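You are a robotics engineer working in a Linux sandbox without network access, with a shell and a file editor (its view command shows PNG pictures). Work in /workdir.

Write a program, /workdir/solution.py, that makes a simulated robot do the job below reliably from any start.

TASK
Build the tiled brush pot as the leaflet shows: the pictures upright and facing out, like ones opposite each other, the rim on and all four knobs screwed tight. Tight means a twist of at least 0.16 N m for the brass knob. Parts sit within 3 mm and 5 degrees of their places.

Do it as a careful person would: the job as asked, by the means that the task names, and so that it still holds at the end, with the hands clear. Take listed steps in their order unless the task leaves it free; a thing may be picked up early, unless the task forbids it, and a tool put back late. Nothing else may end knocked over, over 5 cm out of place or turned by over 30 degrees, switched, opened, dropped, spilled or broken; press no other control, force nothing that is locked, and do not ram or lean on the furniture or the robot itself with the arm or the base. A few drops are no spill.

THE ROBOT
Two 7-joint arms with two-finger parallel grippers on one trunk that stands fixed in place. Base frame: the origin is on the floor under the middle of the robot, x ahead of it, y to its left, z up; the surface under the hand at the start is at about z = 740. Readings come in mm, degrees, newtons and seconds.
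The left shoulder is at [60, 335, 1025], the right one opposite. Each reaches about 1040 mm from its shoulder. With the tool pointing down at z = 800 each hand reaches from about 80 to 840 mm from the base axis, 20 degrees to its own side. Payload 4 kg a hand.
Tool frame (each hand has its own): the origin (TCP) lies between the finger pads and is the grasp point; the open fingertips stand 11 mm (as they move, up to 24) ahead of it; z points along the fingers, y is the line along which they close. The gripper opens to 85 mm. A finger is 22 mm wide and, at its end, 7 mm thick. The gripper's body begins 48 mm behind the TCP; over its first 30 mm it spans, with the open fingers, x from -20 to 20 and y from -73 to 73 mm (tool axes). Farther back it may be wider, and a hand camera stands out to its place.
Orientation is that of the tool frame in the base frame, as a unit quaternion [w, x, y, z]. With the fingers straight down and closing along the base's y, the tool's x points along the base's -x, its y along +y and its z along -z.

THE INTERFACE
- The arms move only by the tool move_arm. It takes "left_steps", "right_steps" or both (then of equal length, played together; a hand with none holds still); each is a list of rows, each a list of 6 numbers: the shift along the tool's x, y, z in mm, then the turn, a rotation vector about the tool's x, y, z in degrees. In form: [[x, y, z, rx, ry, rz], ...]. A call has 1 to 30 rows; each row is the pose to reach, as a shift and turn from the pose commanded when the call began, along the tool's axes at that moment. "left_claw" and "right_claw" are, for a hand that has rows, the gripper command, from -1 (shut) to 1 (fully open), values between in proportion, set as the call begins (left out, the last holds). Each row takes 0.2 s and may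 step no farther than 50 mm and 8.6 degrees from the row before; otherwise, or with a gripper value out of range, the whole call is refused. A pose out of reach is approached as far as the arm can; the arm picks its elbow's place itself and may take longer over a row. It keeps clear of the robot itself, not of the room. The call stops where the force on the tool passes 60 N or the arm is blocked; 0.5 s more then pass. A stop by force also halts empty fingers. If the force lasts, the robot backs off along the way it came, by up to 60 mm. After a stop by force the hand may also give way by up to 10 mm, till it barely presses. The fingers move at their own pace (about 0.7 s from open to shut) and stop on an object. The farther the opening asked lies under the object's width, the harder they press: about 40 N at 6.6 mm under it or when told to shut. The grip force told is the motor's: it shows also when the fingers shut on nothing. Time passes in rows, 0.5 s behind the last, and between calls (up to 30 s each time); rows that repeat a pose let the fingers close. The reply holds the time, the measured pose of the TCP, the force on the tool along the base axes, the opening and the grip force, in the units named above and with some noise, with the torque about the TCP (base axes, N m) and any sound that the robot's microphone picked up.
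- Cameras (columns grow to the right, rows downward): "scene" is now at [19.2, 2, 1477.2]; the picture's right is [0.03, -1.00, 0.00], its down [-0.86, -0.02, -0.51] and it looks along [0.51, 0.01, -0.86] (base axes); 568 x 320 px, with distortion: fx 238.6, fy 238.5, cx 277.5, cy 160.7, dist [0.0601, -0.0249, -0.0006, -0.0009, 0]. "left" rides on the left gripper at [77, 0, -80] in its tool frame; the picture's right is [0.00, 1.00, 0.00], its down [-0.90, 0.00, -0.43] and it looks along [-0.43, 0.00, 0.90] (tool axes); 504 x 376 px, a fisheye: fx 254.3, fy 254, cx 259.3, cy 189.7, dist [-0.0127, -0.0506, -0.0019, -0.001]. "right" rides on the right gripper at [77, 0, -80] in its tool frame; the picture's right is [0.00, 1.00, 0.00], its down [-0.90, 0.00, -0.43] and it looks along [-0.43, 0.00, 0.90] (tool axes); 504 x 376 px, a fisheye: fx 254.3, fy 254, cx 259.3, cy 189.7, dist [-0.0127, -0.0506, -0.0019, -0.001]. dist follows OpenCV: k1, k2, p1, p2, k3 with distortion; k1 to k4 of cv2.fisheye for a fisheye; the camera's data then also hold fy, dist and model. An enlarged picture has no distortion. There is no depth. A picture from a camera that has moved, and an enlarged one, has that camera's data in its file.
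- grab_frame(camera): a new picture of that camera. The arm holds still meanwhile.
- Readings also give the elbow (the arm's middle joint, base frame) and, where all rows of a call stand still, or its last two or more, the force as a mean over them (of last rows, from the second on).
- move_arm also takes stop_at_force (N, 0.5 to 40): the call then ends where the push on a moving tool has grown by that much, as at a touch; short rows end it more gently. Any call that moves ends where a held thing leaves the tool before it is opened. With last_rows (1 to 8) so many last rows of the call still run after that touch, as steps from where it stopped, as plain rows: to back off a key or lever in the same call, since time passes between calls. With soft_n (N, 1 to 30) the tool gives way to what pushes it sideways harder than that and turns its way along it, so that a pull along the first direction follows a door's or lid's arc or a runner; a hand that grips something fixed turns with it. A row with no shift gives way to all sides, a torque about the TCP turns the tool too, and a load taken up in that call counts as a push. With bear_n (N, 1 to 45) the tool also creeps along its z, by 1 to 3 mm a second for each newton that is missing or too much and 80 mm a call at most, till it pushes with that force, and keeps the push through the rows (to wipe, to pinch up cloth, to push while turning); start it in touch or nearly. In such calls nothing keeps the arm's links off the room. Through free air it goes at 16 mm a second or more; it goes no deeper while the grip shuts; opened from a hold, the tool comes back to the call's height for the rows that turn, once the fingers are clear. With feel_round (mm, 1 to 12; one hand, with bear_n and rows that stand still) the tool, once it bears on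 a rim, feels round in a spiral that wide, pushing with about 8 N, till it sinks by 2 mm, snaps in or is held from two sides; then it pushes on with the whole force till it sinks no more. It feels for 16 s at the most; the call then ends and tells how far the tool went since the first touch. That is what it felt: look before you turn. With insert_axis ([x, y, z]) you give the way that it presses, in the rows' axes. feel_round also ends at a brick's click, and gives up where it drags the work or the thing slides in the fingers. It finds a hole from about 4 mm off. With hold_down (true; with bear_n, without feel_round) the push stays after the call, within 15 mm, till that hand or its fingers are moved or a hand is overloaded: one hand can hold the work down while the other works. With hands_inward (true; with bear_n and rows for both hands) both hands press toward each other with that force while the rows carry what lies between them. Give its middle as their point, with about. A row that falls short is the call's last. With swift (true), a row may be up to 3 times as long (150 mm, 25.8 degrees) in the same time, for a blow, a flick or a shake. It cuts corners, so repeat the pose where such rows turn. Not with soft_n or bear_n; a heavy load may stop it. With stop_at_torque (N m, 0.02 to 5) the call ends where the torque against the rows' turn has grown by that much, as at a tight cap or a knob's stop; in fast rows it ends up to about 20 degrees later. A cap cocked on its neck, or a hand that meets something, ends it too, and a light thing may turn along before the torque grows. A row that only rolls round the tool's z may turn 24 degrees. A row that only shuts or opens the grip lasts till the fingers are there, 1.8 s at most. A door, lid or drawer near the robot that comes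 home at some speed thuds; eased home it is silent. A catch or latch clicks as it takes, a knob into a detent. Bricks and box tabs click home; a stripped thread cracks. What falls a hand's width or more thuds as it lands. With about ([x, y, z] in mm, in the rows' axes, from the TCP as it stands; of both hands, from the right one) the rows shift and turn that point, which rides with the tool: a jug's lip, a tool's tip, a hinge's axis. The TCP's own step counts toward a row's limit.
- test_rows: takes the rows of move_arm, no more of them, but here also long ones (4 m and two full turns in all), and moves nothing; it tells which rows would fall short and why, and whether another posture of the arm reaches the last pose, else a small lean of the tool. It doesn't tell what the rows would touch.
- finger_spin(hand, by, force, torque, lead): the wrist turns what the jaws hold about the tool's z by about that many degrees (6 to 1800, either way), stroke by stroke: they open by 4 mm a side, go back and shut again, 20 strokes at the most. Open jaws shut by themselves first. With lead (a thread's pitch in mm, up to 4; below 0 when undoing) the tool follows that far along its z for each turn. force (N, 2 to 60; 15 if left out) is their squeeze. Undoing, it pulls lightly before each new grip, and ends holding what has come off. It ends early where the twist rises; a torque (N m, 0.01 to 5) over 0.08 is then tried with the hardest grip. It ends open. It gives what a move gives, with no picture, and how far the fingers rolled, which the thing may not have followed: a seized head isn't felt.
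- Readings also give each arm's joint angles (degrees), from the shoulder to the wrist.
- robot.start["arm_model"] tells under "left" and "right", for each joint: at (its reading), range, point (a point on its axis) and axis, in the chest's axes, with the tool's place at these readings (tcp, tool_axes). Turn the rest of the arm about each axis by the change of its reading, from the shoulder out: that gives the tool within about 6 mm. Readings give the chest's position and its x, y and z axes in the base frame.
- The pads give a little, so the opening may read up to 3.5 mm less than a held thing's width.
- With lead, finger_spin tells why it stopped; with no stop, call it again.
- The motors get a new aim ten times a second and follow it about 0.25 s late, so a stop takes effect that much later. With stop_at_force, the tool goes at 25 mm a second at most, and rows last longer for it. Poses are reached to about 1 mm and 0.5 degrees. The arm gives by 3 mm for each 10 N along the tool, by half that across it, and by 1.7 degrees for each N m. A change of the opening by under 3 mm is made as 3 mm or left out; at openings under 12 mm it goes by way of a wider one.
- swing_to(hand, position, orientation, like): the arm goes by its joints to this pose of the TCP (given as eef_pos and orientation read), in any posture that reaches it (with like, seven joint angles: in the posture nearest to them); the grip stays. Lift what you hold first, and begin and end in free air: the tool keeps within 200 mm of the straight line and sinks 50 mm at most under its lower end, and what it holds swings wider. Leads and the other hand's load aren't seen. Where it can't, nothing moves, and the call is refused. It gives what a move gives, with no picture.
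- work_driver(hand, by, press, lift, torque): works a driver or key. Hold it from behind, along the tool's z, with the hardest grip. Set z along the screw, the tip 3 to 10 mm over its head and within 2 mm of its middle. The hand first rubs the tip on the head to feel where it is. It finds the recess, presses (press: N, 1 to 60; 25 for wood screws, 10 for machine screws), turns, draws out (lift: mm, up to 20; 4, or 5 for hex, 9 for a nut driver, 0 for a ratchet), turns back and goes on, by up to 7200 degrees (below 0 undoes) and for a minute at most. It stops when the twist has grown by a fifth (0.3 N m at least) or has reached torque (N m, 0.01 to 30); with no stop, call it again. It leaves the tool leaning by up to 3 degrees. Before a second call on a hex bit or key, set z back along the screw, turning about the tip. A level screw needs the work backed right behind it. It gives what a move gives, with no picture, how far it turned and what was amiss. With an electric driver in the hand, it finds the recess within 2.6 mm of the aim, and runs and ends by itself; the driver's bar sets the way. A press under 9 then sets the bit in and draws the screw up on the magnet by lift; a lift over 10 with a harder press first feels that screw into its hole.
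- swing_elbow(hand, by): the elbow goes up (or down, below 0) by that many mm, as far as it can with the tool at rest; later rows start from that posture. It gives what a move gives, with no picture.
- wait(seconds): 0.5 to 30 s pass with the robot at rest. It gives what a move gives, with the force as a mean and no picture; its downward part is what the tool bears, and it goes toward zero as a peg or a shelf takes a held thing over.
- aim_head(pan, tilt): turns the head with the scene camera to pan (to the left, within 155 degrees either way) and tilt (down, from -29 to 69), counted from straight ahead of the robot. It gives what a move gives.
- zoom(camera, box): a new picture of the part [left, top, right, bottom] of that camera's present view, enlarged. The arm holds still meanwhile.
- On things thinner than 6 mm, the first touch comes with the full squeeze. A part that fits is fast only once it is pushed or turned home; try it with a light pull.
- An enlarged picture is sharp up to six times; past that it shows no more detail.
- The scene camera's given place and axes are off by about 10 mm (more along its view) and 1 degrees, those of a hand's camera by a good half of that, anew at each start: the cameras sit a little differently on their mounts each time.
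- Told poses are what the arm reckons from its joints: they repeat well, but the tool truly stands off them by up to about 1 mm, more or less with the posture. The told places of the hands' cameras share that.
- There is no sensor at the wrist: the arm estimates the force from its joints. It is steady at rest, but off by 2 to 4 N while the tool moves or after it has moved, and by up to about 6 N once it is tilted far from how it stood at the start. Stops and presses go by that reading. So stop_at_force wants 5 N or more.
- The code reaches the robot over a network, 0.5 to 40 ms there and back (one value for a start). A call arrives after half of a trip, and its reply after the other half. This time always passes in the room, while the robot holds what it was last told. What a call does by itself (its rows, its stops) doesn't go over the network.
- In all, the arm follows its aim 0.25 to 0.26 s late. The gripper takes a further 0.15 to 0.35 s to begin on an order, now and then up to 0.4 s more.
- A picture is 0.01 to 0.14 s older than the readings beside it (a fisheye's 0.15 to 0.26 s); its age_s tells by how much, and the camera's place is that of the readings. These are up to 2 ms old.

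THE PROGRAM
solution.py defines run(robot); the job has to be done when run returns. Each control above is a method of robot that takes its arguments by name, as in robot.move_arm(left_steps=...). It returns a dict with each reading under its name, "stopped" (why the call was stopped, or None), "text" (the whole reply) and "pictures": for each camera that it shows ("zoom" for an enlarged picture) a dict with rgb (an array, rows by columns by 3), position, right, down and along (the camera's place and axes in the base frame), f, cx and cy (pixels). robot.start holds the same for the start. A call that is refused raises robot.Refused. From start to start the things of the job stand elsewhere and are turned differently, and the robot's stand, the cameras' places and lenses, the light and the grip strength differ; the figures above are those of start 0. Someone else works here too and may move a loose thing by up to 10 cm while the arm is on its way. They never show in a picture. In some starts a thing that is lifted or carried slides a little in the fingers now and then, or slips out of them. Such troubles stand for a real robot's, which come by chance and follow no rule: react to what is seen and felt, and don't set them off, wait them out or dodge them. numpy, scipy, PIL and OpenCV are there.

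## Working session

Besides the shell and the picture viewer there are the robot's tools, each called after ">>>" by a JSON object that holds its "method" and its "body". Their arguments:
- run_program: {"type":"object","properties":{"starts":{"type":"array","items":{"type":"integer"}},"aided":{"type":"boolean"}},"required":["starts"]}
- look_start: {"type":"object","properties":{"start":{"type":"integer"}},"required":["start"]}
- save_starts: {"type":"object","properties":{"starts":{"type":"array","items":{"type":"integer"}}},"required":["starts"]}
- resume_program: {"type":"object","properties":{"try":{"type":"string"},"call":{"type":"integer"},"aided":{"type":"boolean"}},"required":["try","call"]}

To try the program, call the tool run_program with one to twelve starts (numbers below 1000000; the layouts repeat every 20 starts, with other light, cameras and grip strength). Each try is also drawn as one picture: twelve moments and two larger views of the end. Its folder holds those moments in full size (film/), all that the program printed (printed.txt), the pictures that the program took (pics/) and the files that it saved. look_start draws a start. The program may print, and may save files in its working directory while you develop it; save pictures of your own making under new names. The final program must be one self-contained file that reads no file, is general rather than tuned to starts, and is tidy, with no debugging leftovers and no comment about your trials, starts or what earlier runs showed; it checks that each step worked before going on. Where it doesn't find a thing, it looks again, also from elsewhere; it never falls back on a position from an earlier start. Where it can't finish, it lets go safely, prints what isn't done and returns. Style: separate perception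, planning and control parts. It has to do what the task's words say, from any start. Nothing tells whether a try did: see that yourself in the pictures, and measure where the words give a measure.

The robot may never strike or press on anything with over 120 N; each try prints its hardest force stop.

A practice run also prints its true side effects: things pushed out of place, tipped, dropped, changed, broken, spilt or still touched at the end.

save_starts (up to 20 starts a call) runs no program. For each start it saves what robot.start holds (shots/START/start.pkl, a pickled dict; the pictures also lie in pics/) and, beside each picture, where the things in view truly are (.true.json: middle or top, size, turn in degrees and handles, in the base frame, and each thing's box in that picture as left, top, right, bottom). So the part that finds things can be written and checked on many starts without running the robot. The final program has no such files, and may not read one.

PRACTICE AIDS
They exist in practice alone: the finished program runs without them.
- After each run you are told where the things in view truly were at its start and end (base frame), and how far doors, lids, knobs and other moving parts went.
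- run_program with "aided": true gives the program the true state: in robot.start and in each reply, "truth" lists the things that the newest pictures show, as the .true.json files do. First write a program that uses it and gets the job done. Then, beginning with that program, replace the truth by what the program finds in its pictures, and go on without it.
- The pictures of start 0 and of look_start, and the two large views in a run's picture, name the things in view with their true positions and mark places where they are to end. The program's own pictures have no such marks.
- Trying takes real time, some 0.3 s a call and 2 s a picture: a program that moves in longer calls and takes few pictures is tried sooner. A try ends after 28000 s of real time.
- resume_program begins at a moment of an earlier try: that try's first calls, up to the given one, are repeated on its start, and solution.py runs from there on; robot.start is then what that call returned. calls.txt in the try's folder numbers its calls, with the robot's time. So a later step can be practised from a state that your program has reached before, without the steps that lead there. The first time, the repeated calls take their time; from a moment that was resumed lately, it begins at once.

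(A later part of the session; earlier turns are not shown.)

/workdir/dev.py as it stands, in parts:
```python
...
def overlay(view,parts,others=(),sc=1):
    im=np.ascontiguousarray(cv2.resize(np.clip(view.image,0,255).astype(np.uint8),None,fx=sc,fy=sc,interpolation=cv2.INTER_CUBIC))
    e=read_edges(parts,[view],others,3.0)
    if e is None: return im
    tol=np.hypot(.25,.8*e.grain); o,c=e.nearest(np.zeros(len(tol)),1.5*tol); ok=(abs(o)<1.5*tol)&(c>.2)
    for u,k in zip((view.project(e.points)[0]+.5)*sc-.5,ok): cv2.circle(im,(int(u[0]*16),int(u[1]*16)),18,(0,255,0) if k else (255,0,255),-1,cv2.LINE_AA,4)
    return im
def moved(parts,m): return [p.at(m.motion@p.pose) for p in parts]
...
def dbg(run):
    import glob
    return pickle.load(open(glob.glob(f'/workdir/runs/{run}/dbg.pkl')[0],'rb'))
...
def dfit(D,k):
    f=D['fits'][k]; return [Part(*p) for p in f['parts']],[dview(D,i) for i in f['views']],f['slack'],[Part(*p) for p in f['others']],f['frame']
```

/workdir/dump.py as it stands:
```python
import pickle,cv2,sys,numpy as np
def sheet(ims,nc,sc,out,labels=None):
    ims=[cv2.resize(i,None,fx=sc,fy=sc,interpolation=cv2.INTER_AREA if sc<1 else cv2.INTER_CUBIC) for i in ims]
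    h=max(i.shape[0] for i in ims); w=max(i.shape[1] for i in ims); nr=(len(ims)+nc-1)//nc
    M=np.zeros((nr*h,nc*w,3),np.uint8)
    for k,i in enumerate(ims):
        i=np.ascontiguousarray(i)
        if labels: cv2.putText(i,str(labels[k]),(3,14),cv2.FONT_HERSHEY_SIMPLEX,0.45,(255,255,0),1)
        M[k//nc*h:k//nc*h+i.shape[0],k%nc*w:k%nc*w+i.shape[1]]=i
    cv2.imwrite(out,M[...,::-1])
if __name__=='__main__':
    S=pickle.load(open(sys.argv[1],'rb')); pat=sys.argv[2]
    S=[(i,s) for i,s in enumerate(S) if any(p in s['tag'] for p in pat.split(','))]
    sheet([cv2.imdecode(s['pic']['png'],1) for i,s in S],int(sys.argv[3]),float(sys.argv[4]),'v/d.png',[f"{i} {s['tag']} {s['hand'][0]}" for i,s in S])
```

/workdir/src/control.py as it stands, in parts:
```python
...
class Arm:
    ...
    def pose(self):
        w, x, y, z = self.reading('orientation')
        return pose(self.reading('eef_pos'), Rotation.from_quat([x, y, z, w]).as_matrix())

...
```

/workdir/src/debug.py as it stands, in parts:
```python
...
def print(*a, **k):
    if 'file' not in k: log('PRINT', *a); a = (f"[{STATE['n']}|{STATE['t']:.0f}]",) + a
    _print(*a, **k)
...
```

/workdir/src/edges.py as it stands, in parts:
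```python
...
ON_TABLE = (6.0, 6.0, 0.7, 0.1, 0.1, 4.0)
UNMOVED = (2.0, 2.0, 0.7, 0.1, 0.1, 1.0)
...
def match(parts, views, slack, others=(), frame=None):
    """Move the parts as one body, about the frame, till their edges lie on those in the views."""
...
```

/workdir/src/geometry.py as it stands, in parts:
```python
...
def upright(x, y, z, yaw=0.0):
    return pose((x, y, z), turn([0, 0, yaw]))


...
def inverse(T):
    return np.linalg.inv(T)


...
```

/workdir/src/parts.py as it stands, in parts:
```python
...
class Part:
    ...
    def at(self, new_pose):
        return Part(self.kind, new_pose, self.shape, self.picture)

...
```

```bash
cd /workdir; cat src/debug.py src/exp1.py dev.py sv.py; cat t8.py
```

```text
# ---- development only ----
import pickle, time, traceback, sys
np.set_printoptions(precision=1, suppress=True, linewidth=200)
LOG = open('log.txt', 'w'); STATE = dict(t=0, truth=[], views=[], fits=[], link=None, n=0)
KIND = {'pot base': 'base', 'grooved post': 'post', 'tall fish tile': 'tile', 'tall flower tile': 'tile', 'square rim': 'rim', 'brass knob': 'knob', 'peg stand': 'stand', 'tile rack': 'rack'}
def log(*a): print(f"[{STATE['n']}|{STATE['t']:.0f}]", *a, file=LOG, flush=True)
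_print = print
def print(*a, **k):
    if 'file' not in k: log('PRINT', *a); a = (f"[{STATE['n']}|{STATE['t']:.0f}]",) + a
    _print(*a, **k)
def near(r, p):
    ts = [t for t in r.get('truth') or [] if KIND.get(t['name']) in ('post', 'tile', 'rim', 'knob') and np.linalg.norm(t['centre'][:2] - p[:2]) < (55 if 'rim' in t['name'] else 14) and abs(t['centre'][2] - p[2]) < 70]
    t = min(ts, key=lambda t: np.linalg.norm(t['centre'] - p)) if ts else None
    base = [b['yaw'] for b in r.get('truth') or [] if b['name'] == 'pot base']
    return f"| {KIND[t['name']]} {t['centre'] - p} z{t['foot_top_z'][0]:.0f} y{t['yaw']:.0f} t{t['tilt']} base{base}" if t else ''
_call = Link.call
def call(self, name, **k):
    r = _call(self, name, **k); STATE['n'] += 1
    STATE['t'] = self.readings['t']
    if r.get('truth'): STATE['truth'] = r['truth']
    extra = [l[:170] for l in r['text'].split('\n') if not l.startswith(('t:', 'left_', 'right_', 'chest', 'head ', 'left joints', 'right joints', 'truth')) and 'times; it has' not in l and 'changed by as much' not in l]
    hand = k.get('hand') or ('left' if 'left_steps' in k else 'right' if 'right_steps' in k else None)
    if hand:
        g = lambda n: np.array(r[f'{hand}_{n}'])
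        log('     ', name[:6], hand[0], len(k.get(hand + '_steps', [])), {a: b for a, b in k.items() if 'steps' not in a and a not in ('hand', 'like', 'position', 'orientation')}, g('eef_pos'), 'F', g('force'), 'w', g('grip_width'), 'j', g('joint angles').astype(int), 'Mz', g('moment')[2], 'STOP' if r['stopped'] else '', near(r, g('eef_pos')))
    if extra: log('   !', name, extra)
    return r
Link.call = call
_snap = Arm.snap
def snap(self, box, occ):
    v = _snap(self, box, occ); v.id = len(STATE['views'])
    STATE['views'].append(dict(png=cv2.imencode('.jpg', v.image.astype(np.uint8), [cv2.IMWRITE_JPEG_QUALITY, 97, cv2.IMWRITE_JPEG_SAMPLING_FACTOR, cv2.IMWRITE_JPEG_SAMPLING_FACTOR_444])[1], camera=v.camera, focal=v.focal, centre=v.centre, tool=self.pose, hand=self.hand, width=self.opening,
        load=[(p.kind, p.pose) for p in occ[1:]], truth=STATE['truth'], n=STATE['n'], t=STATE['t'], ref=v))
    return v
Arm.snap = snap
_match = match
def match(parts, views, slack, others=(), frame=None, **k):
    m = _match(parts, views, slack, others, frame, **k)
    p = parts[0]; q = p.at(m.motion @ p.pose); note = ''
    ts = [t for t in STATE['truth'] if KIND.get(t['name']) == p.kind]
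    if ts and len(views) == 1:
        t = min(ts, key=lambda t: np.linalg.norm(t['centre'] - q.middle)); note = f"vs truth {q.middle - t['centre']} yaw {wrap(yaw_of(q.pose) - t['yaw']):.1f}"
    who = sys._getframe(1).f_code.co_name; who = {'match_near_first': sys._getframe(2).f_code.co_name, '<genexpr>': 'locate'}.get(who, who)
    log(f"  fit#{len(STATE['fits'])} {who} {p.kind}x{len(parts)} v{views[0].id}x{len(views)} s{m.support:.2f} n{m.count} d{q.middle - p.middle} r{turn_vector(m.motion)}", note)
    STATE['fits'].append(dict(who=who, parts=[(a.kind, a.pose.copy()) for a in parts], views=[v.id for v in views], slack=slack, others=[(a.kind, a.pose.copy()) for a in others if a.kind in SHAPES], frame=frame, motion=m.motion, support=m.support))
    return m
def traced(cls, name, show=lambda *a: ''):
    f = getattr(cls, name); static = isinstance(cls.__dict__[name], staticmethod)
    def g(*a, **k):
        log('>', name, show(*a)); r = f(*a, **k); log('<', name, r if isinstance(r, (bool, np.bool_)) else ''); return r
    setattr(cls, name, staticmethod(g) if static else g)
for n in ('take_stock', 'calibrate', 'inspect'): traced(Bench, n)
traced(Builder, 'do_step', lambda s, *a: a)
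traced(Builder, 'pick', lambda s, t: (t.hand, t.part.kind, t.part.pose[:3, 3], t.place, 'tilt', round(tilt_of(t.grasp @ pose(rotation=POINT_DOWN)))))
for n in ('mount', 'screw'): traced(Builder, n)
_lower = Builder.lower
def lower(arm, seat, nudges):
    r = _lower(arm, seat, nudges); log('GAP', arm.load.kind, r, round(arm.carried()[0].pose[2, 3] - seat[2, 3], 1), len(nudges)); return r
Builder.lower = staticmethod(lower)
_home = Arm.home_in
def home_in(self, goal, point):
    _home(self, goal, point); log('   homed', transform(self.pose, point) - transform(goal, point), 'ang', turn_vector(self.pose @ inverse(goal)))
Arm.home_in = home_in
_run = run
def run(robot):
    STATE['truth'] = robot.start.get('truth') or []
    try: _run(robot)
    except Exception: log(traceback.format_exc()); _print(traceback.format_exc()[-900:])
    for v in STATE['views']: v['camera'] = v.pop('ref').camera
    pickle.dump(dict(views=STATE['views'], fits=STATE['fits']), open('dbg.pkl', 'wb'))
    _print('end t', STATE['t'], 'calls', STATE['n'], 'pictures', len(STATE['views']), 'cpu', round(time.process_time()))
def _run(robot):
    b = Builder(robot).bench
    b.take_stock()
    for hand in ('right', 'left'):
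        arm = b.arms[hand]
        knobs = sorted([p for p in b.loose if p.kind == 'knob'], key=lambda k: np.linalg.norm(k.pose[:2, 3] - (480, -250)))
        knob = knobs[0]
        c = knob.pose[:3, 3]
        b.go(arm, tool_pose(c + UP * 200, bearing(c - shoulder(hand)) + SIDES[hand] * 170))
        for w in (85, 60, 38, 20, 5):
            arm.set_opening(w); arm.send([arm.pose] * 3)
            pts = transform(arm.pose, [(x, s * (w / 2 + 8), z) for x in (-11, 11) for s in (-1, 1) for z in (fingertip_reach(w), fingertip_reach(w) - 38)])
            v = arm.snap(arm.lens.box_around(arm.pose, pts, 8), arm.occluders()); log('TAG fingers', hand, w, v.id)
        arm.set_opening(60)
        for wound in (30, 120, 210, 300):
            t = tool_pose(c + UP * 45, bearing(c - shoulder(hand)) + SIDES[hand] * wound)
            if np.isfinite(strain(hand, t)):
                b.go(arm, raised(t, 120)); arm.glide(t, still=2); v = arm.look_at([knob], 10); log('TAG knob', hand, wound, v.id); arm.glide(raised(t, 120))
        if hand == 'right':
            arm.set_opening(85)
            for lean in (-30, -50):
                t = tool_pose(c + UP * 40, bearing(c - shoulder(hand)) + SIDES[hand] * 180 + 180 * 0, -lean)
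                for wound in range(20, 340, 20):
                    t = tool_pose(c + UP * 45, bearing(c - shoulder(hand)) + SIDES[hand] * wound, lean) @ pose((0, 0, -15))
                    if strain(hand, t) < 2 and room(t, arm.body, Solids(b.things())) > 15 and transform(t, arm.body)[:, 2].min() > 750:
                        b.go(arm, raised(t, 150)); arm.glide(t, still=2); v = arm.look_at([knob], 10); log('TAG side', hand, lean, wound, v.id); arm.glide(raised(t, 150)); break
import pickle,sys,time,json,os
for m in ('geometry','parts','edges','survey','planning'):
    if os.path.exists(f'/workdir/src/{m}.py'): exec(compile(open(f'/workdir/src/{m}.py').read(),m,'exec'))
from dump import sheet
np.set_printoptions(precision=2,suppress=True,linewidth=160)
def mkview(s,err=np.eye(4)):
    p=s['pic']; R=np.c_[p['right'],p['down'],p['along']]; U,_,V=np.linalg.svd(R)
    return View(cv2.imdecode(p['png'],1).astype(np.float32),pose(p['position'],U@V)@err,p['f'],np.array([p['cx'],p['cy']]),[Part('gripper',s['tool'],gripper_shape(s['width']))])
KIND={'pot base':'base','grooved post':'post','tall fish tile':'tile','tall flower tile':'tile','square rim':'rim','brass knob':'knob','peg stand':'stand','tile rack':'rack'}
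def truth_parts(tr): return [Part(KIND[t['name']],upright(*t['centre'][:2],t['foot_top_z'][0],t['yaw'])) for t in tr if t['name'] in KIND]
def overlay(view,parts,others=(),sc=1):
    im=np.ascontiguousarray(cv2.resize(np.clip(view.image,0,255).astype(np.uint8),None,fx=sc,fy=sc,interpolation=cv2.INTER_CUBIC))
    e=read_edges(parts,[view],others,3.0)
    if e is None: return im
    tol=np.hypot(.25,.8*e.grain); o,c=e.nearest(np.zeros(len(tol)),1.5*tol); ok=(abs(o)<1.5*tol)&(c>.2)
    for u,k in zip((view.project(e.points)[0]+.5)*sc-.5,ok): cv2.circle(im,(int(u[0]*16),int(u[1]*16)),18,(0,255,0) if k else (255,0,255),-1,cv2.LINE_AA,4)
    return im
def moved(parts,m): return [p.at(m.motion@p.pose) for p in parts]
def load(s): return pickle.load(open(f'/workdir/runs/009_start{s}/shots.pkl','rb'))
def dbg(run):
    import glob
    return pickle.load(open(glob.glob(f'/workdir/runs/{run}/dbg.pkl')[0],'rb'))
def dview(D,i):
    s=D['views'][i]
    return View(cv2.imdecode(s['png'],1).astype(np.float32),s['camera'],s['focal'],s['centre'],[Part('gripper',s['tool'],gripper_shape(round(s['width'])))]+[Part(*l) for l in s['load']])
def dfit(D,k):
    f=D['fits'][k]; return [Part(*p) for p in f['parts']],[dview(D,i) for i in f['views']],f['slack'],[Part(*p) for p in f['others']],f['frame']
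from dev import *
D=dbg(sys.argv[1]); ims=[]; lab=[]
for a in sys.argv[4:]:
    if a[0]=='f':
        k=int(a[1:]); P,V,_,O,_=dfit(D,k); M=D['fits'][k]['motion']
        ims.append(overlay(V[0],[p.at(M@p.pose) for p in P],O))
    else: ims.append(cv2.imdecode(D['views'][int(a)]['png'],1))
    lab.append(a)
sheet(ims,int(sys.argv[2]),float(sys.argv[3]),'v/d.png',lab)
from dev import *
def layout(s):
    th={}
    for c in ['scene','left','right']:
        for t in json.load(open(f'shots/{s}/pics/000_{c}.true.json'))['things']: th[(t['name'],tuple(t['centre']))]=t
    return truth_parts(th.values())
for s in range(20):
    P=layout(s); base=[p for p in P if p.kind=='base'][0]; busy='left'; out=[]; t=time.time()
    for kind in('post','tile','rim','knob'):
        places=[0] if kind=='rim' else list(range(4))
        while places:
            parts=[p for p in P if p.kind==kind and not getattr(p,'done',0)]
            if not parts: out.append('none'); break
            plans=[plan_transfer(parts,pl,base,P,busy) for pl in places]
            c,tr=max(plans,key=lambda p:p[0])
            if tr is None: out.append(f'{kind}:FAIL'); break
            places.remove(tr.place); tr.part.pose=base.pose@tr.seat; tr.part.done=1; busy=tr.hand
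            out.append(f"{kind[0]}{tr.hand[0].upper()}{round(tilt_of(tr.grasp@pose(rotation=POINT_DOWN)))}:{c:.1f}")
    print(s,*out,round(time.time()-t))
```

```bash
cd /workdir; ls runs/014_start0 | head; grep -n "PRINT\|GAP" runs/014_start0/log.txt | head -40; tail -30 runs/014_start0/log.txt | cut -c1-260
```

```text
calls.txt
dbg.pkl
film
film.png
log.txt
pics
printed.txt
solution.py
102:[76|125] GAP post True -0.4 1
137:[100|160] GAP post True -0.1 1
170:[122|192] GAP post True 0.6 1
205:[146|224] GAP post True -0.2 1
242:[172|265] GAP tile True 1.8 1
276:[195|298] GAP tile True -0.1 1
309:[217|332] GAP tile True 1.1 1
345:[242|364] GAP tile True 0.7 1
380:[266|404] GAP rim True -0.4 1
421:[301|463] PRINT Looking again: the pot is not to be made out.
[273|415]   fit#97 locate knobx1 v62x1 s0.56 n115 d[0.3 0.1 0.4] r[ 0.  -0.  -4.3] vs truth [0.4 0.7 0.4] yaw 45.7
[273|415]   fit#98 locate knobx1 v62x1 s0.57 n120 d[0.3 0.1 0.4] r[ 0.  -0.   4.4] vs truth [0.4 0.7 0.4] yaw 44.3
[273|415]   fit#99 locate knobx1 v62x1 s0.42 n120 d[-0.1 -0.1 -0.2] r[-0.  -0.   0.2] vs truth [ 0.   0.5 -0.2] yaw 60.1
[274|416]       move_a l 3 {} [580.8  49.5 805.7] F [-0.1  0.4  0.7] w 38.1 j [ 32  51   9  72  -8  56 -12] Mz 0.29  | knob [ -0.8  -0.5 -56.7] z740 y-54 t0 base[167.0]
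[275|419]       move_a l 9 {'stop_at_force': 8.0} [580.7  49.6 765.8] F [-0.7  1.1 -0.5] w 38.1 j [ 32  54   8  73  -9  52 -12] Mz 0.34  | knob [ -0.7  -0.6 -16.8] z740 y-54 t0 base[167.0]
[276|420]       move_a l 1 {'left_claw': -1.0} [580.7  49.6 765.8] F [-0.6  1.1 -0.3] w 21.8 j [ 32  54   8  73  -9  52 -12] Mz 0.35  | knob [ -0.7   0.4 -15.8] z740 y-54 t0 base[167.0]
[277|421]       move_a l 3 {} [580.7  49.8 785.7] F [-1.2  0.6 -3.1] w 21.8 j [ 32  52   8  73  -8  54 -12] Mz -0.05  | knob [ -0.7   0.2 -16.7] z760 y-54 t0 base[167.0]
[277|421] < pick True
[277|421] > mount 
[278|422]       move_a l 5 {} [581.5  49.8 927.7] F [-1.   0.7 -0.5] w 21.8 j [ 32  43   9  63  -6  73 -14] Mz -0.04  | knob [ -0.5   0.2 -16.7] z902 y-54 t0 base[167.0]
[279|424]       move_a l 6 {} [468.6  73.  927.6] F [-0.2  1.3 -1.4] w 21.8 j [ 37  29   8  89  -4  61 -15] Mz -0.05  | knob [ -0.6   0.  -16.6] z902 y-58 t0 base[167.0]
[280|424]   fit#100 follow_pot basex10 v63x1 s0.18 n695 d[-0.2  0.1 -0.1] r[-0. -0. -0.] vs truth [0.5 0.7 0.9] yaw -89.8
[281|426]       move_a l 3 {} [ 468.4   72.9 1000.3] F [-1.4  2.7 -1.7] w 21.8 j [ 37  25   8  81  -3  72 -15] Mz -0.09  | knob [ -0.4   0.1 -16.3] z974 y-58 t0 base[167.0]
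[282|431]       move_a l 24 {} [507.1  85.2 999.2] F [-1.4  2.3 -0.1] w 21.8 j [ 14  31 -24  75  13  75 123] Mz 0.03  | knob [ -0.1  -0.2 -16.2] z973 y153 t1 base[167.0]
[284|434]       move_a l 14 {} [ 462.9  112.6 1000.3] F [ 0.6 -0.4 -0.1] w 21.8 j [23 22 -6 86  2 71 52] Mz 0.01  | knob [  0.1   0.4 -16.3] z974 y-128 t0 base[167.0]
[286|438]       move_a l 14 {} [428.9  74.5 999.8] F [ 0.2  0.9 -1.6] w 21.8 j [ 40  21   8  89  -3  69 -28] Mz 0.15  | knob [ -0.9  -0.5 -15.8] z974 y-47 t0 base[167.0]
[288|441]       move_a l 14 {} [ 459.7   33.6 1000.3] F [-2.3  0.1 -0.2] w 21.8 j [  52   28   26   78  -12   75 -103] Mz 0.15  | knob [  0.3  -0.6 -16.3] z974 y33 t0 base[167.0]
[289|441]   fit#101 follow_pot basex10 v64x4 s0.33 n2767 d[-0.8  0.4 -0.5] r[-0.   0.  -0.1] 
[289|441]   fit#102 follow_pot basex1 v64x4 s0.44 n727 d[ 0.4 -0.5 -0.4] r[0. 0. 0.] 
[290|445]       move_a l 14 {} [468.8  73.4 999.8] F [-0.9  0.9 -0.8] w 21.8 j [ 35  25   5  82  -2  72 -17] Mz 0.01  | knob [ -0.8  -0.4 -16.8] z974 y-57 t0 base[167.0]
[291|447]       move_a l 6 {} [468.9  72.6 926.7] F [-2.2  0.7  0.2] w 21.8 j [ 35  29   4  89  -2  60 -16] Mz 0.09  | knob [ -0.9  -0.6 -16.7] z901 y-58 t0 base[167.0]
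[292|447]   fit#103 follow_pot basex10 v68x1 s0.17 n694 d[-0.1  0.1  0.3] r[-0.  -0.   0.2] vs truth [0.2 0.6 0.3] yaw -89.7
[293|448]       move_a l 3 {} [ 468.6   72.7 1000.8] F [-0.6  1.2 -1.7] w 21.8 j [ 35  25   5  81  -2  72 -17] Mz -0.11  | knob [ -0.6   0.3 -16.8] z975 y-58 t0 base[167.0]
[294|453]       move_a l 24 {} [507.   83.8 999.4] F [-1.7 -0.8 -0.8] w 21.8 j [ 12  32 -27  75  15  75 122] Mz -0.01  | knob [  1.    0.2 -16.4] z974 y153 t1 base[167.0]
[296|457]       move_a l 14 {} [ 464.1  112.3 1000.1] F [-0.4 -0.1  1.1] w 21.8 j [ 20  23 -11  86   4  71  50] Mz 0.0  | knob [ -0.1   0.7 -16.1] z974 y-127 t0 base[167.0]
[298|460]       move_a l 14 {} [ 429.2   74.4 1000.1] F [-1.   0.7 -1.3] w 21.8 j [ 38  21   5  88  -2  70 -29] Mz 0.21  | knob [ -0.2  -0.4 -16.1] z974 y-47 t0 base[167.0]
[300|463]       move_a l 14 {} [460.1  33.6 999.1] F [0.6 1.2 0.4] w 21.8 j [  50   28   22   79  -10   74 -104] Mz 0.09  | knob [ -0.1  -0.6 -16.1] z973 y33 t0 base[167.0]
[301|463]   fit#104 follow_pot basex10 v69x4 s0.32 n2752 d[-0.5  0.5 -0.1] r[-0.   0.  -0.1] 
[301|463]   fit#105 follow_pot basex1 v69x4 s0.42 n727 d[ 0.5 -0.5 -0.2] r[ 0.  -0.   0.1] 
[301|463] PRINT Looking again: the pot is not to be made out.
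```

```bash
cd /workdir; grep -n "follow_pot" runs/014_start1/log.txt | cut -c1-170 | tail -12; python - <<'E'
from dev import *
ims=[];lab=[]
for run,ks in (('014_start0',(100,103)),('014_start1',(91,94))):
    D=dbg(run)
    for k in ks:
        P,V,_,O,_=dfit(D,k); M=D['fits'][k]['motion']
        ims.append(overlay(V[0],[p.at(M@p.pose) for p in P],O)); lab.append(f'{run[-1]}:{k}')
        print(V[0].image.shape)
sheet(ims,2,1.2,'v/d.png',lab)
E
```

```text
265:[188|286]   fit#70 follow_pot basex6 v47x1 s0.43 n901 d[-0.4  0.4 -0.1] r[ 0.  0. -0.] vs truth [0.2 1.4 0.7] yaw 0.1
266:[188|286]   fit#71 follow_pot basex1 v47x1 s0.44 n269 d[ 0.1 -0.3  0.1] r[-0.  0.  0.] vs truth [0.4 1.  0.8] yaw 0.1
299:[211|318]   fit#77 follow_pot basex7 v51x1 s0.37 n926 d[ 0.2  0.2 -0.2] r[-0.  -0.   0.2] vs truth [0.6 1.2 0.7] yaw 0.3
300:[211|318]   fit#78 follow_pot basex1 v51x1 s0.43 n263 d[ 0.2 -0.2  0.3] r[-0.  -0.  -0.2] vs truth [0.8 1.  0.9] yaw 0.1
335:[236|349]   fit#84 follow_pot basex8 v55x1 s0.32 n940 d[-0.2  0.3  0.4] r[0.  0.  0.1] vs truth [0.6 1.3 1.3] yaw 0.2
336:[236|349]   fit#85 follow_pot basex1 v55x1 s0.38 n232 d[ 0.2  0.3 -0.1] r[ 0.   0.  -0.1] vs truth [0.7 1.5 1.2] yaw 0.2
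370:[260|389]   fit#91 follow_pot basex9 v59x1 s0.19 n693 d[-1.  -1.5 -0.2] r[ 0.   0.  -0.3] vs truth [-0.2  0.   1. ] yaw -0.1
376:[269|402]   fit#92 follow_pot basex9 v60x4 s0.27 n3103 d[-0.8 -1.7 -0.4] r[-0.  -0.  -0.4] 
377:[269|402]   fit#93 follow_pot basex1 v60x4 s0.33 n638 d[ 0.2  0.9 -0.1] r[ 0.  0. -0.] 
381:[273|412]   fit#94 follow_pot basex9 v64x1 s0.19 n674 d[-0.3 -0.8  0. ] r[ 0.   0.  -0.1] vs truth [-0.2  0.   0.7] yaw -0.3
387:[282|425]   fit#95 follow_pot basex9 v65x4 s0.31 n3057 d[-0.2 -0.9 -0.2] r[ 0. -0. -0.] 
388:[282|425]   fit#96 follow_pot basex1 v65x4 s0.36 n622 d[ 0.1  0.9 -0. ] r[0. 0. 0.] 
(504, 504, 3)
(504, 504, 3)
(504, 504, 3)
(504, 504, 3)
```

View /workdir/v/d.png

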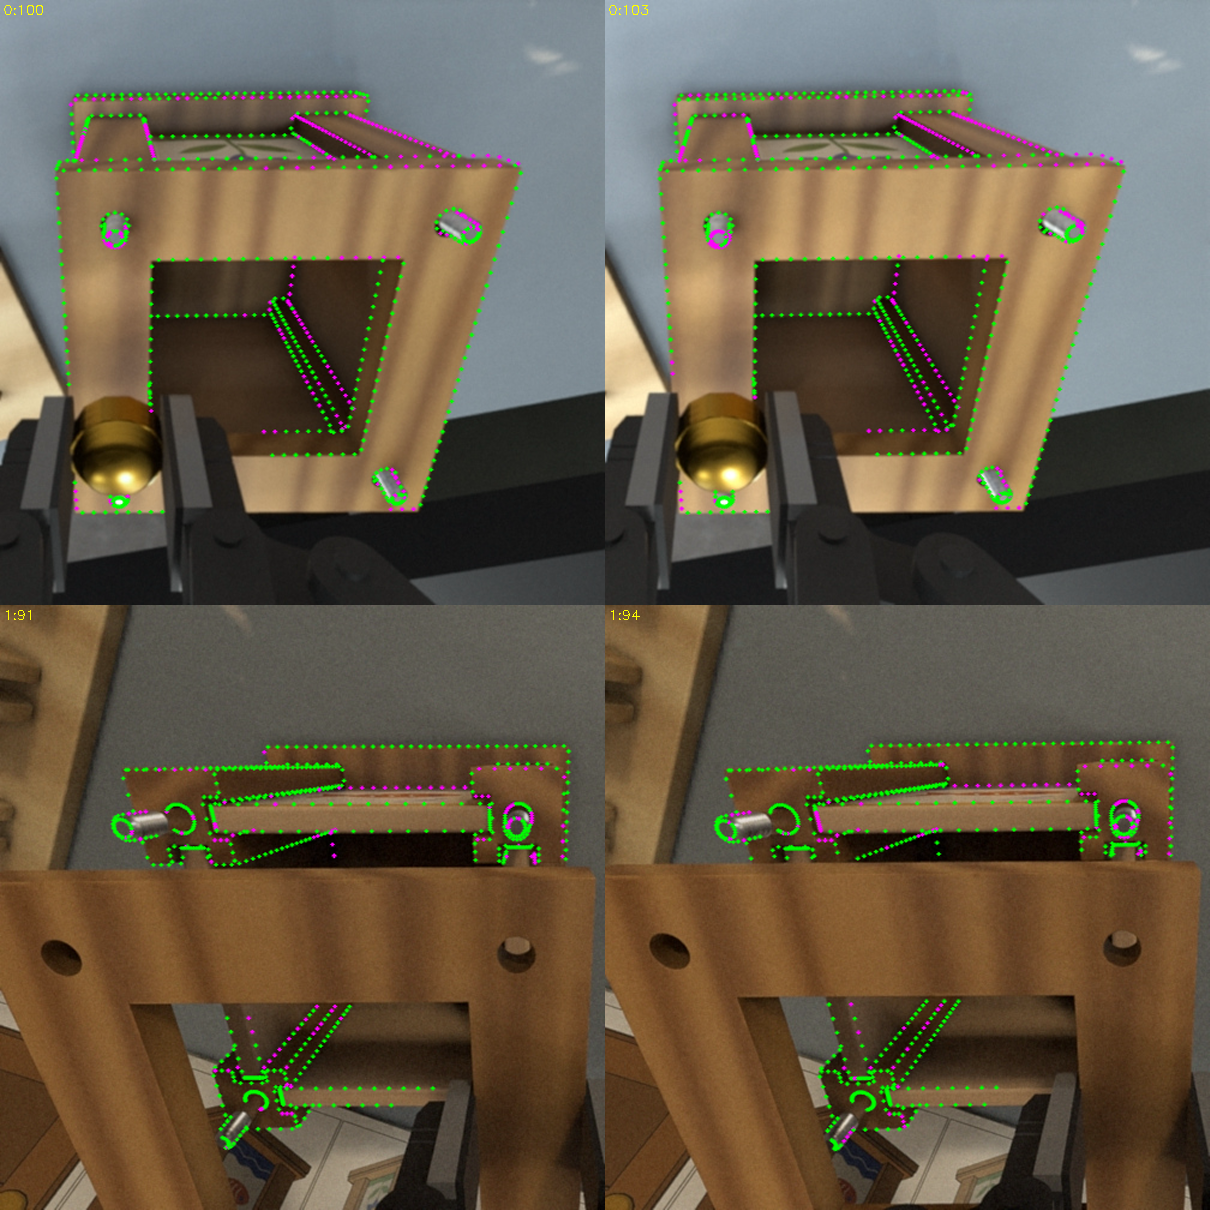

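```bash
cd /workdir; cat > t14.py <<'E'
from dev import *
rng=np.random.default_rng(1)
T=[];F=[]
for s in map(int,sys.argv[1:]):
    D=dbg(f'014_start{s}')
    for k,f in enumerate(D['fits']):
        if f['who']=='follow_pot' and len(f['views'])==1 and f['slack']==ON_TABLE and len(f['parts'])>=5:
            P,V,_,O,_=dfit(D,k)
            def test(P):
                w=match(P,V,ON_TABLE,O); Q=moved(P,w)
                a=match(Q[:1],V,UNMOVED,O+Q[1:])
                return w.support,a.support,a.count
            t=test(P)
            fs=[]
            for i in range(2):
                a=rng.uniform(0,6.28); r=rng.uniform(25,90)
                M=P[0].pose@upright(r*np.cos(a),r*np.sin(a),0,rng.uniform(-20,20))@inverse(P[0].pose)
                fs.append(test([p.at(M@p.pose) for p in P]))
            print(s,k,len(P),V[0].hand[-1].kind,np.array(t),np.array(fs).ravel(),flush=True)
E
(python t14.py 0 1 5 > v/a.txt &  python t14.py 3 2 > v/b.txt; wait); cat v/a.txt v/b.txt
```

```text
0 63 5 tile [  0.46   0.43 272.  ] [  0.05   0.08 245.     0.02   0.03 189.  ]
0 70 6 tile [  0.37   0.44 268.  ] [  0.01   0.06 180.     0.03   0.15 236.  ]
0 77 7 tile [  0.33   0.4  264.  ] [  0.02   0.07 229.     0.04   0.12 182.  ]
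0 84 8 tile [  0.25   0.39 242.  ] [  0.03   0.02 160.    -0.     0.06 155.  ]
0 91 9 rim [  0.31   0.49 203.  ] [ 0.07  0.01 26.    0.02  0.04 99.  ]
0 100 10 knob [  0.17   0.38 233.  ] [  0.08   0.03 283.     0.04   0.25  81.  ]
0 103 10 knob [  0.17   0.38 235.  ] [  0.05  -0.01 115.     0.01   0.06 100.  ]
1 63 5 tile [  0.45   0.42 286.  ] [  0.05   0.02 283.     0.1    0.01 248.  ]
1 70 6 tile [  0.42   0.43 269.  ] [  0.01   0.04 203.     0.04   0.05 211.  ]
1 77 7 tile [  0.37   0.43 263.  ] [  0.04   0.07 208.     0.03   0.05  75.  ]
1 84 8 tile [  0.32   0.39 233.  ] [  0.03   0.07 239.     0.03   0.12 213.  ]
1 91 9 rim [  0.19   0.36 155.  ] [ 0.05  0.12 51.    0.01  0.08 96.  ]
1 94 9 rim [  0.18   0.35 153.  ] [ 0.07  0.29 76.    0.07  0.02 49.  ]
5 63 5 tile [  0.45   0.45 266.  ] [  0.09   0.03 160.     0.17   0.2  124.  ]
5 70 6 tile [  0.39   0.51 257.  ] [  0.1    0.12 249.     0.02   0.03 147.  ]
5 77 7 tile [  0.34   0.47 251.  ] [  0.05   0.08 220.     0.05   0.12 205.  ]
5 84 8 tile [  0.35   0.51 232.  ] [  0.01   0.07 121.     0.04   0.06  95.  ]
5 91 9 rim [  0.41   0.44 144.  ] [ 0.    0.01 70.    0.03  0.04 29.  ]
5 100 10 knob [  0.38   0.37 212.  ] [  0.04   0.05 137.     0.03   0.03 191.  ]
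5 104 11 gripper [  0.45   0.48 115.  ] [  0.07   0.13 213.     0.03   0.07  45.  ]
5 110 11 gripper [  0.37   0.46 154.  ] [  0.01   0.06 169.     0.04   0.09 153.  ]
5 120 11 knob [ 0.51  0.41 92.  ] [  0.09   0.06 156.     0.05   0.15  90.  ]
5 124 12 gripper [  0.32   0.36 140.  ] [  0.02   0.02 177.     0.02   0.04 163.  ]
5 140 11 knob [  0.3    0.24 127.  ] [ 0.    0.25 87.   -0.02  0.09 88.  ]
5 146 11 knob [  0.36   0.23 128.  ] [  0.02   0.11 135.     0.01   0.17  76.  ]
3 63 5 tile [  0.44   0.46 288.  ] [  0.07   0.06 243.     0.02   0.04 155.  ]
3 70 6 tile [  0.38   0.4  270.  ] [  0.03   0.05 202.     0.06   0.07 252.  ]
3 77 7 tile [  0.32   0.41 263.  ] [  0.02   0.07  81.     0.02   0.16 157.  ]
3 84 8 tile [  0.23   0.41 244.  ] [  0.01   0.01 225.     0.01   0.04 200.  ]
3 87 8 tile [  0.25   0.42 243.  ] [  0.07   0.1   62.     0.03   0.04 216.  ]
3 105 9 rim [  0.33   0.45 129.  ] [  0.03   0.06 110.     0.01   0.04  28.  ]
3 114 10 knob [  0.38   0.43 248.  ] [  0.06   0.14 233.     0.04   0.12 107.  ]
3 118 11 gripper [  0.43   0.41 115.  ] [  0.02   0.01 217.     0.12   0.16  42.  ]
3 124 11 gripper [  0.33   0.39 132.  ] [  0.01   0.05 211.     0.03   0.11 131.  ]
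3 134 11 knob [  0.5    0.44 141.  ] [  0.11   0.03 149.     0.08   0.05 143.  ]
3 138 12 gripper [  0.43   0.32 176.  ] [  0.1    0.07 223.     0.04   0.02  80.  ]
3 144 12 gripper [  0.36   0.36 222.  ] [  0.01   0.02 114.     0.11   0.04 233.  ]
3 154 12 knob [  0.38   0.45 163.  ] [  0.06   0.03 150.     0.01   0.02 179.  ]
3 158 13 gripper [ 0.41  0.49 87.  ] [  0.03   0.03 137.     0.09   0.06  89.  ]
3 164 13 gripper [ 0.3  0.4 50. ] [ 0.02  0.05 61.    0.02  0.14 41.  ]
3 174 13 knob [  0.4    0.33 166.  ] [  0.07   0.16  87.     0.05   0.13 124.  ]
3 178 14 gripper [0.43 0.   0.  ] [  0.02   0.16 162.     0.09   0.     0.  ]
3 184 14 gripper [  0.38   0.38 152.  ] [  0.03  -0.01  33.     0.01   0.14 161.  ]
2 63 5 tile [  0.38   0.49 283.  ] [  0.04   0.19 186.    -0.     0.08 186.  ]
2 70 6 tile [  0.36   0.51 258.  ] [  0.08   0.03 196.     0.02   0.06  93.  ]
2 76 6 tile [  0.36   0.49 260.  ] [  0.04   0.04  47.     0.03   0.08 108.  ]
```

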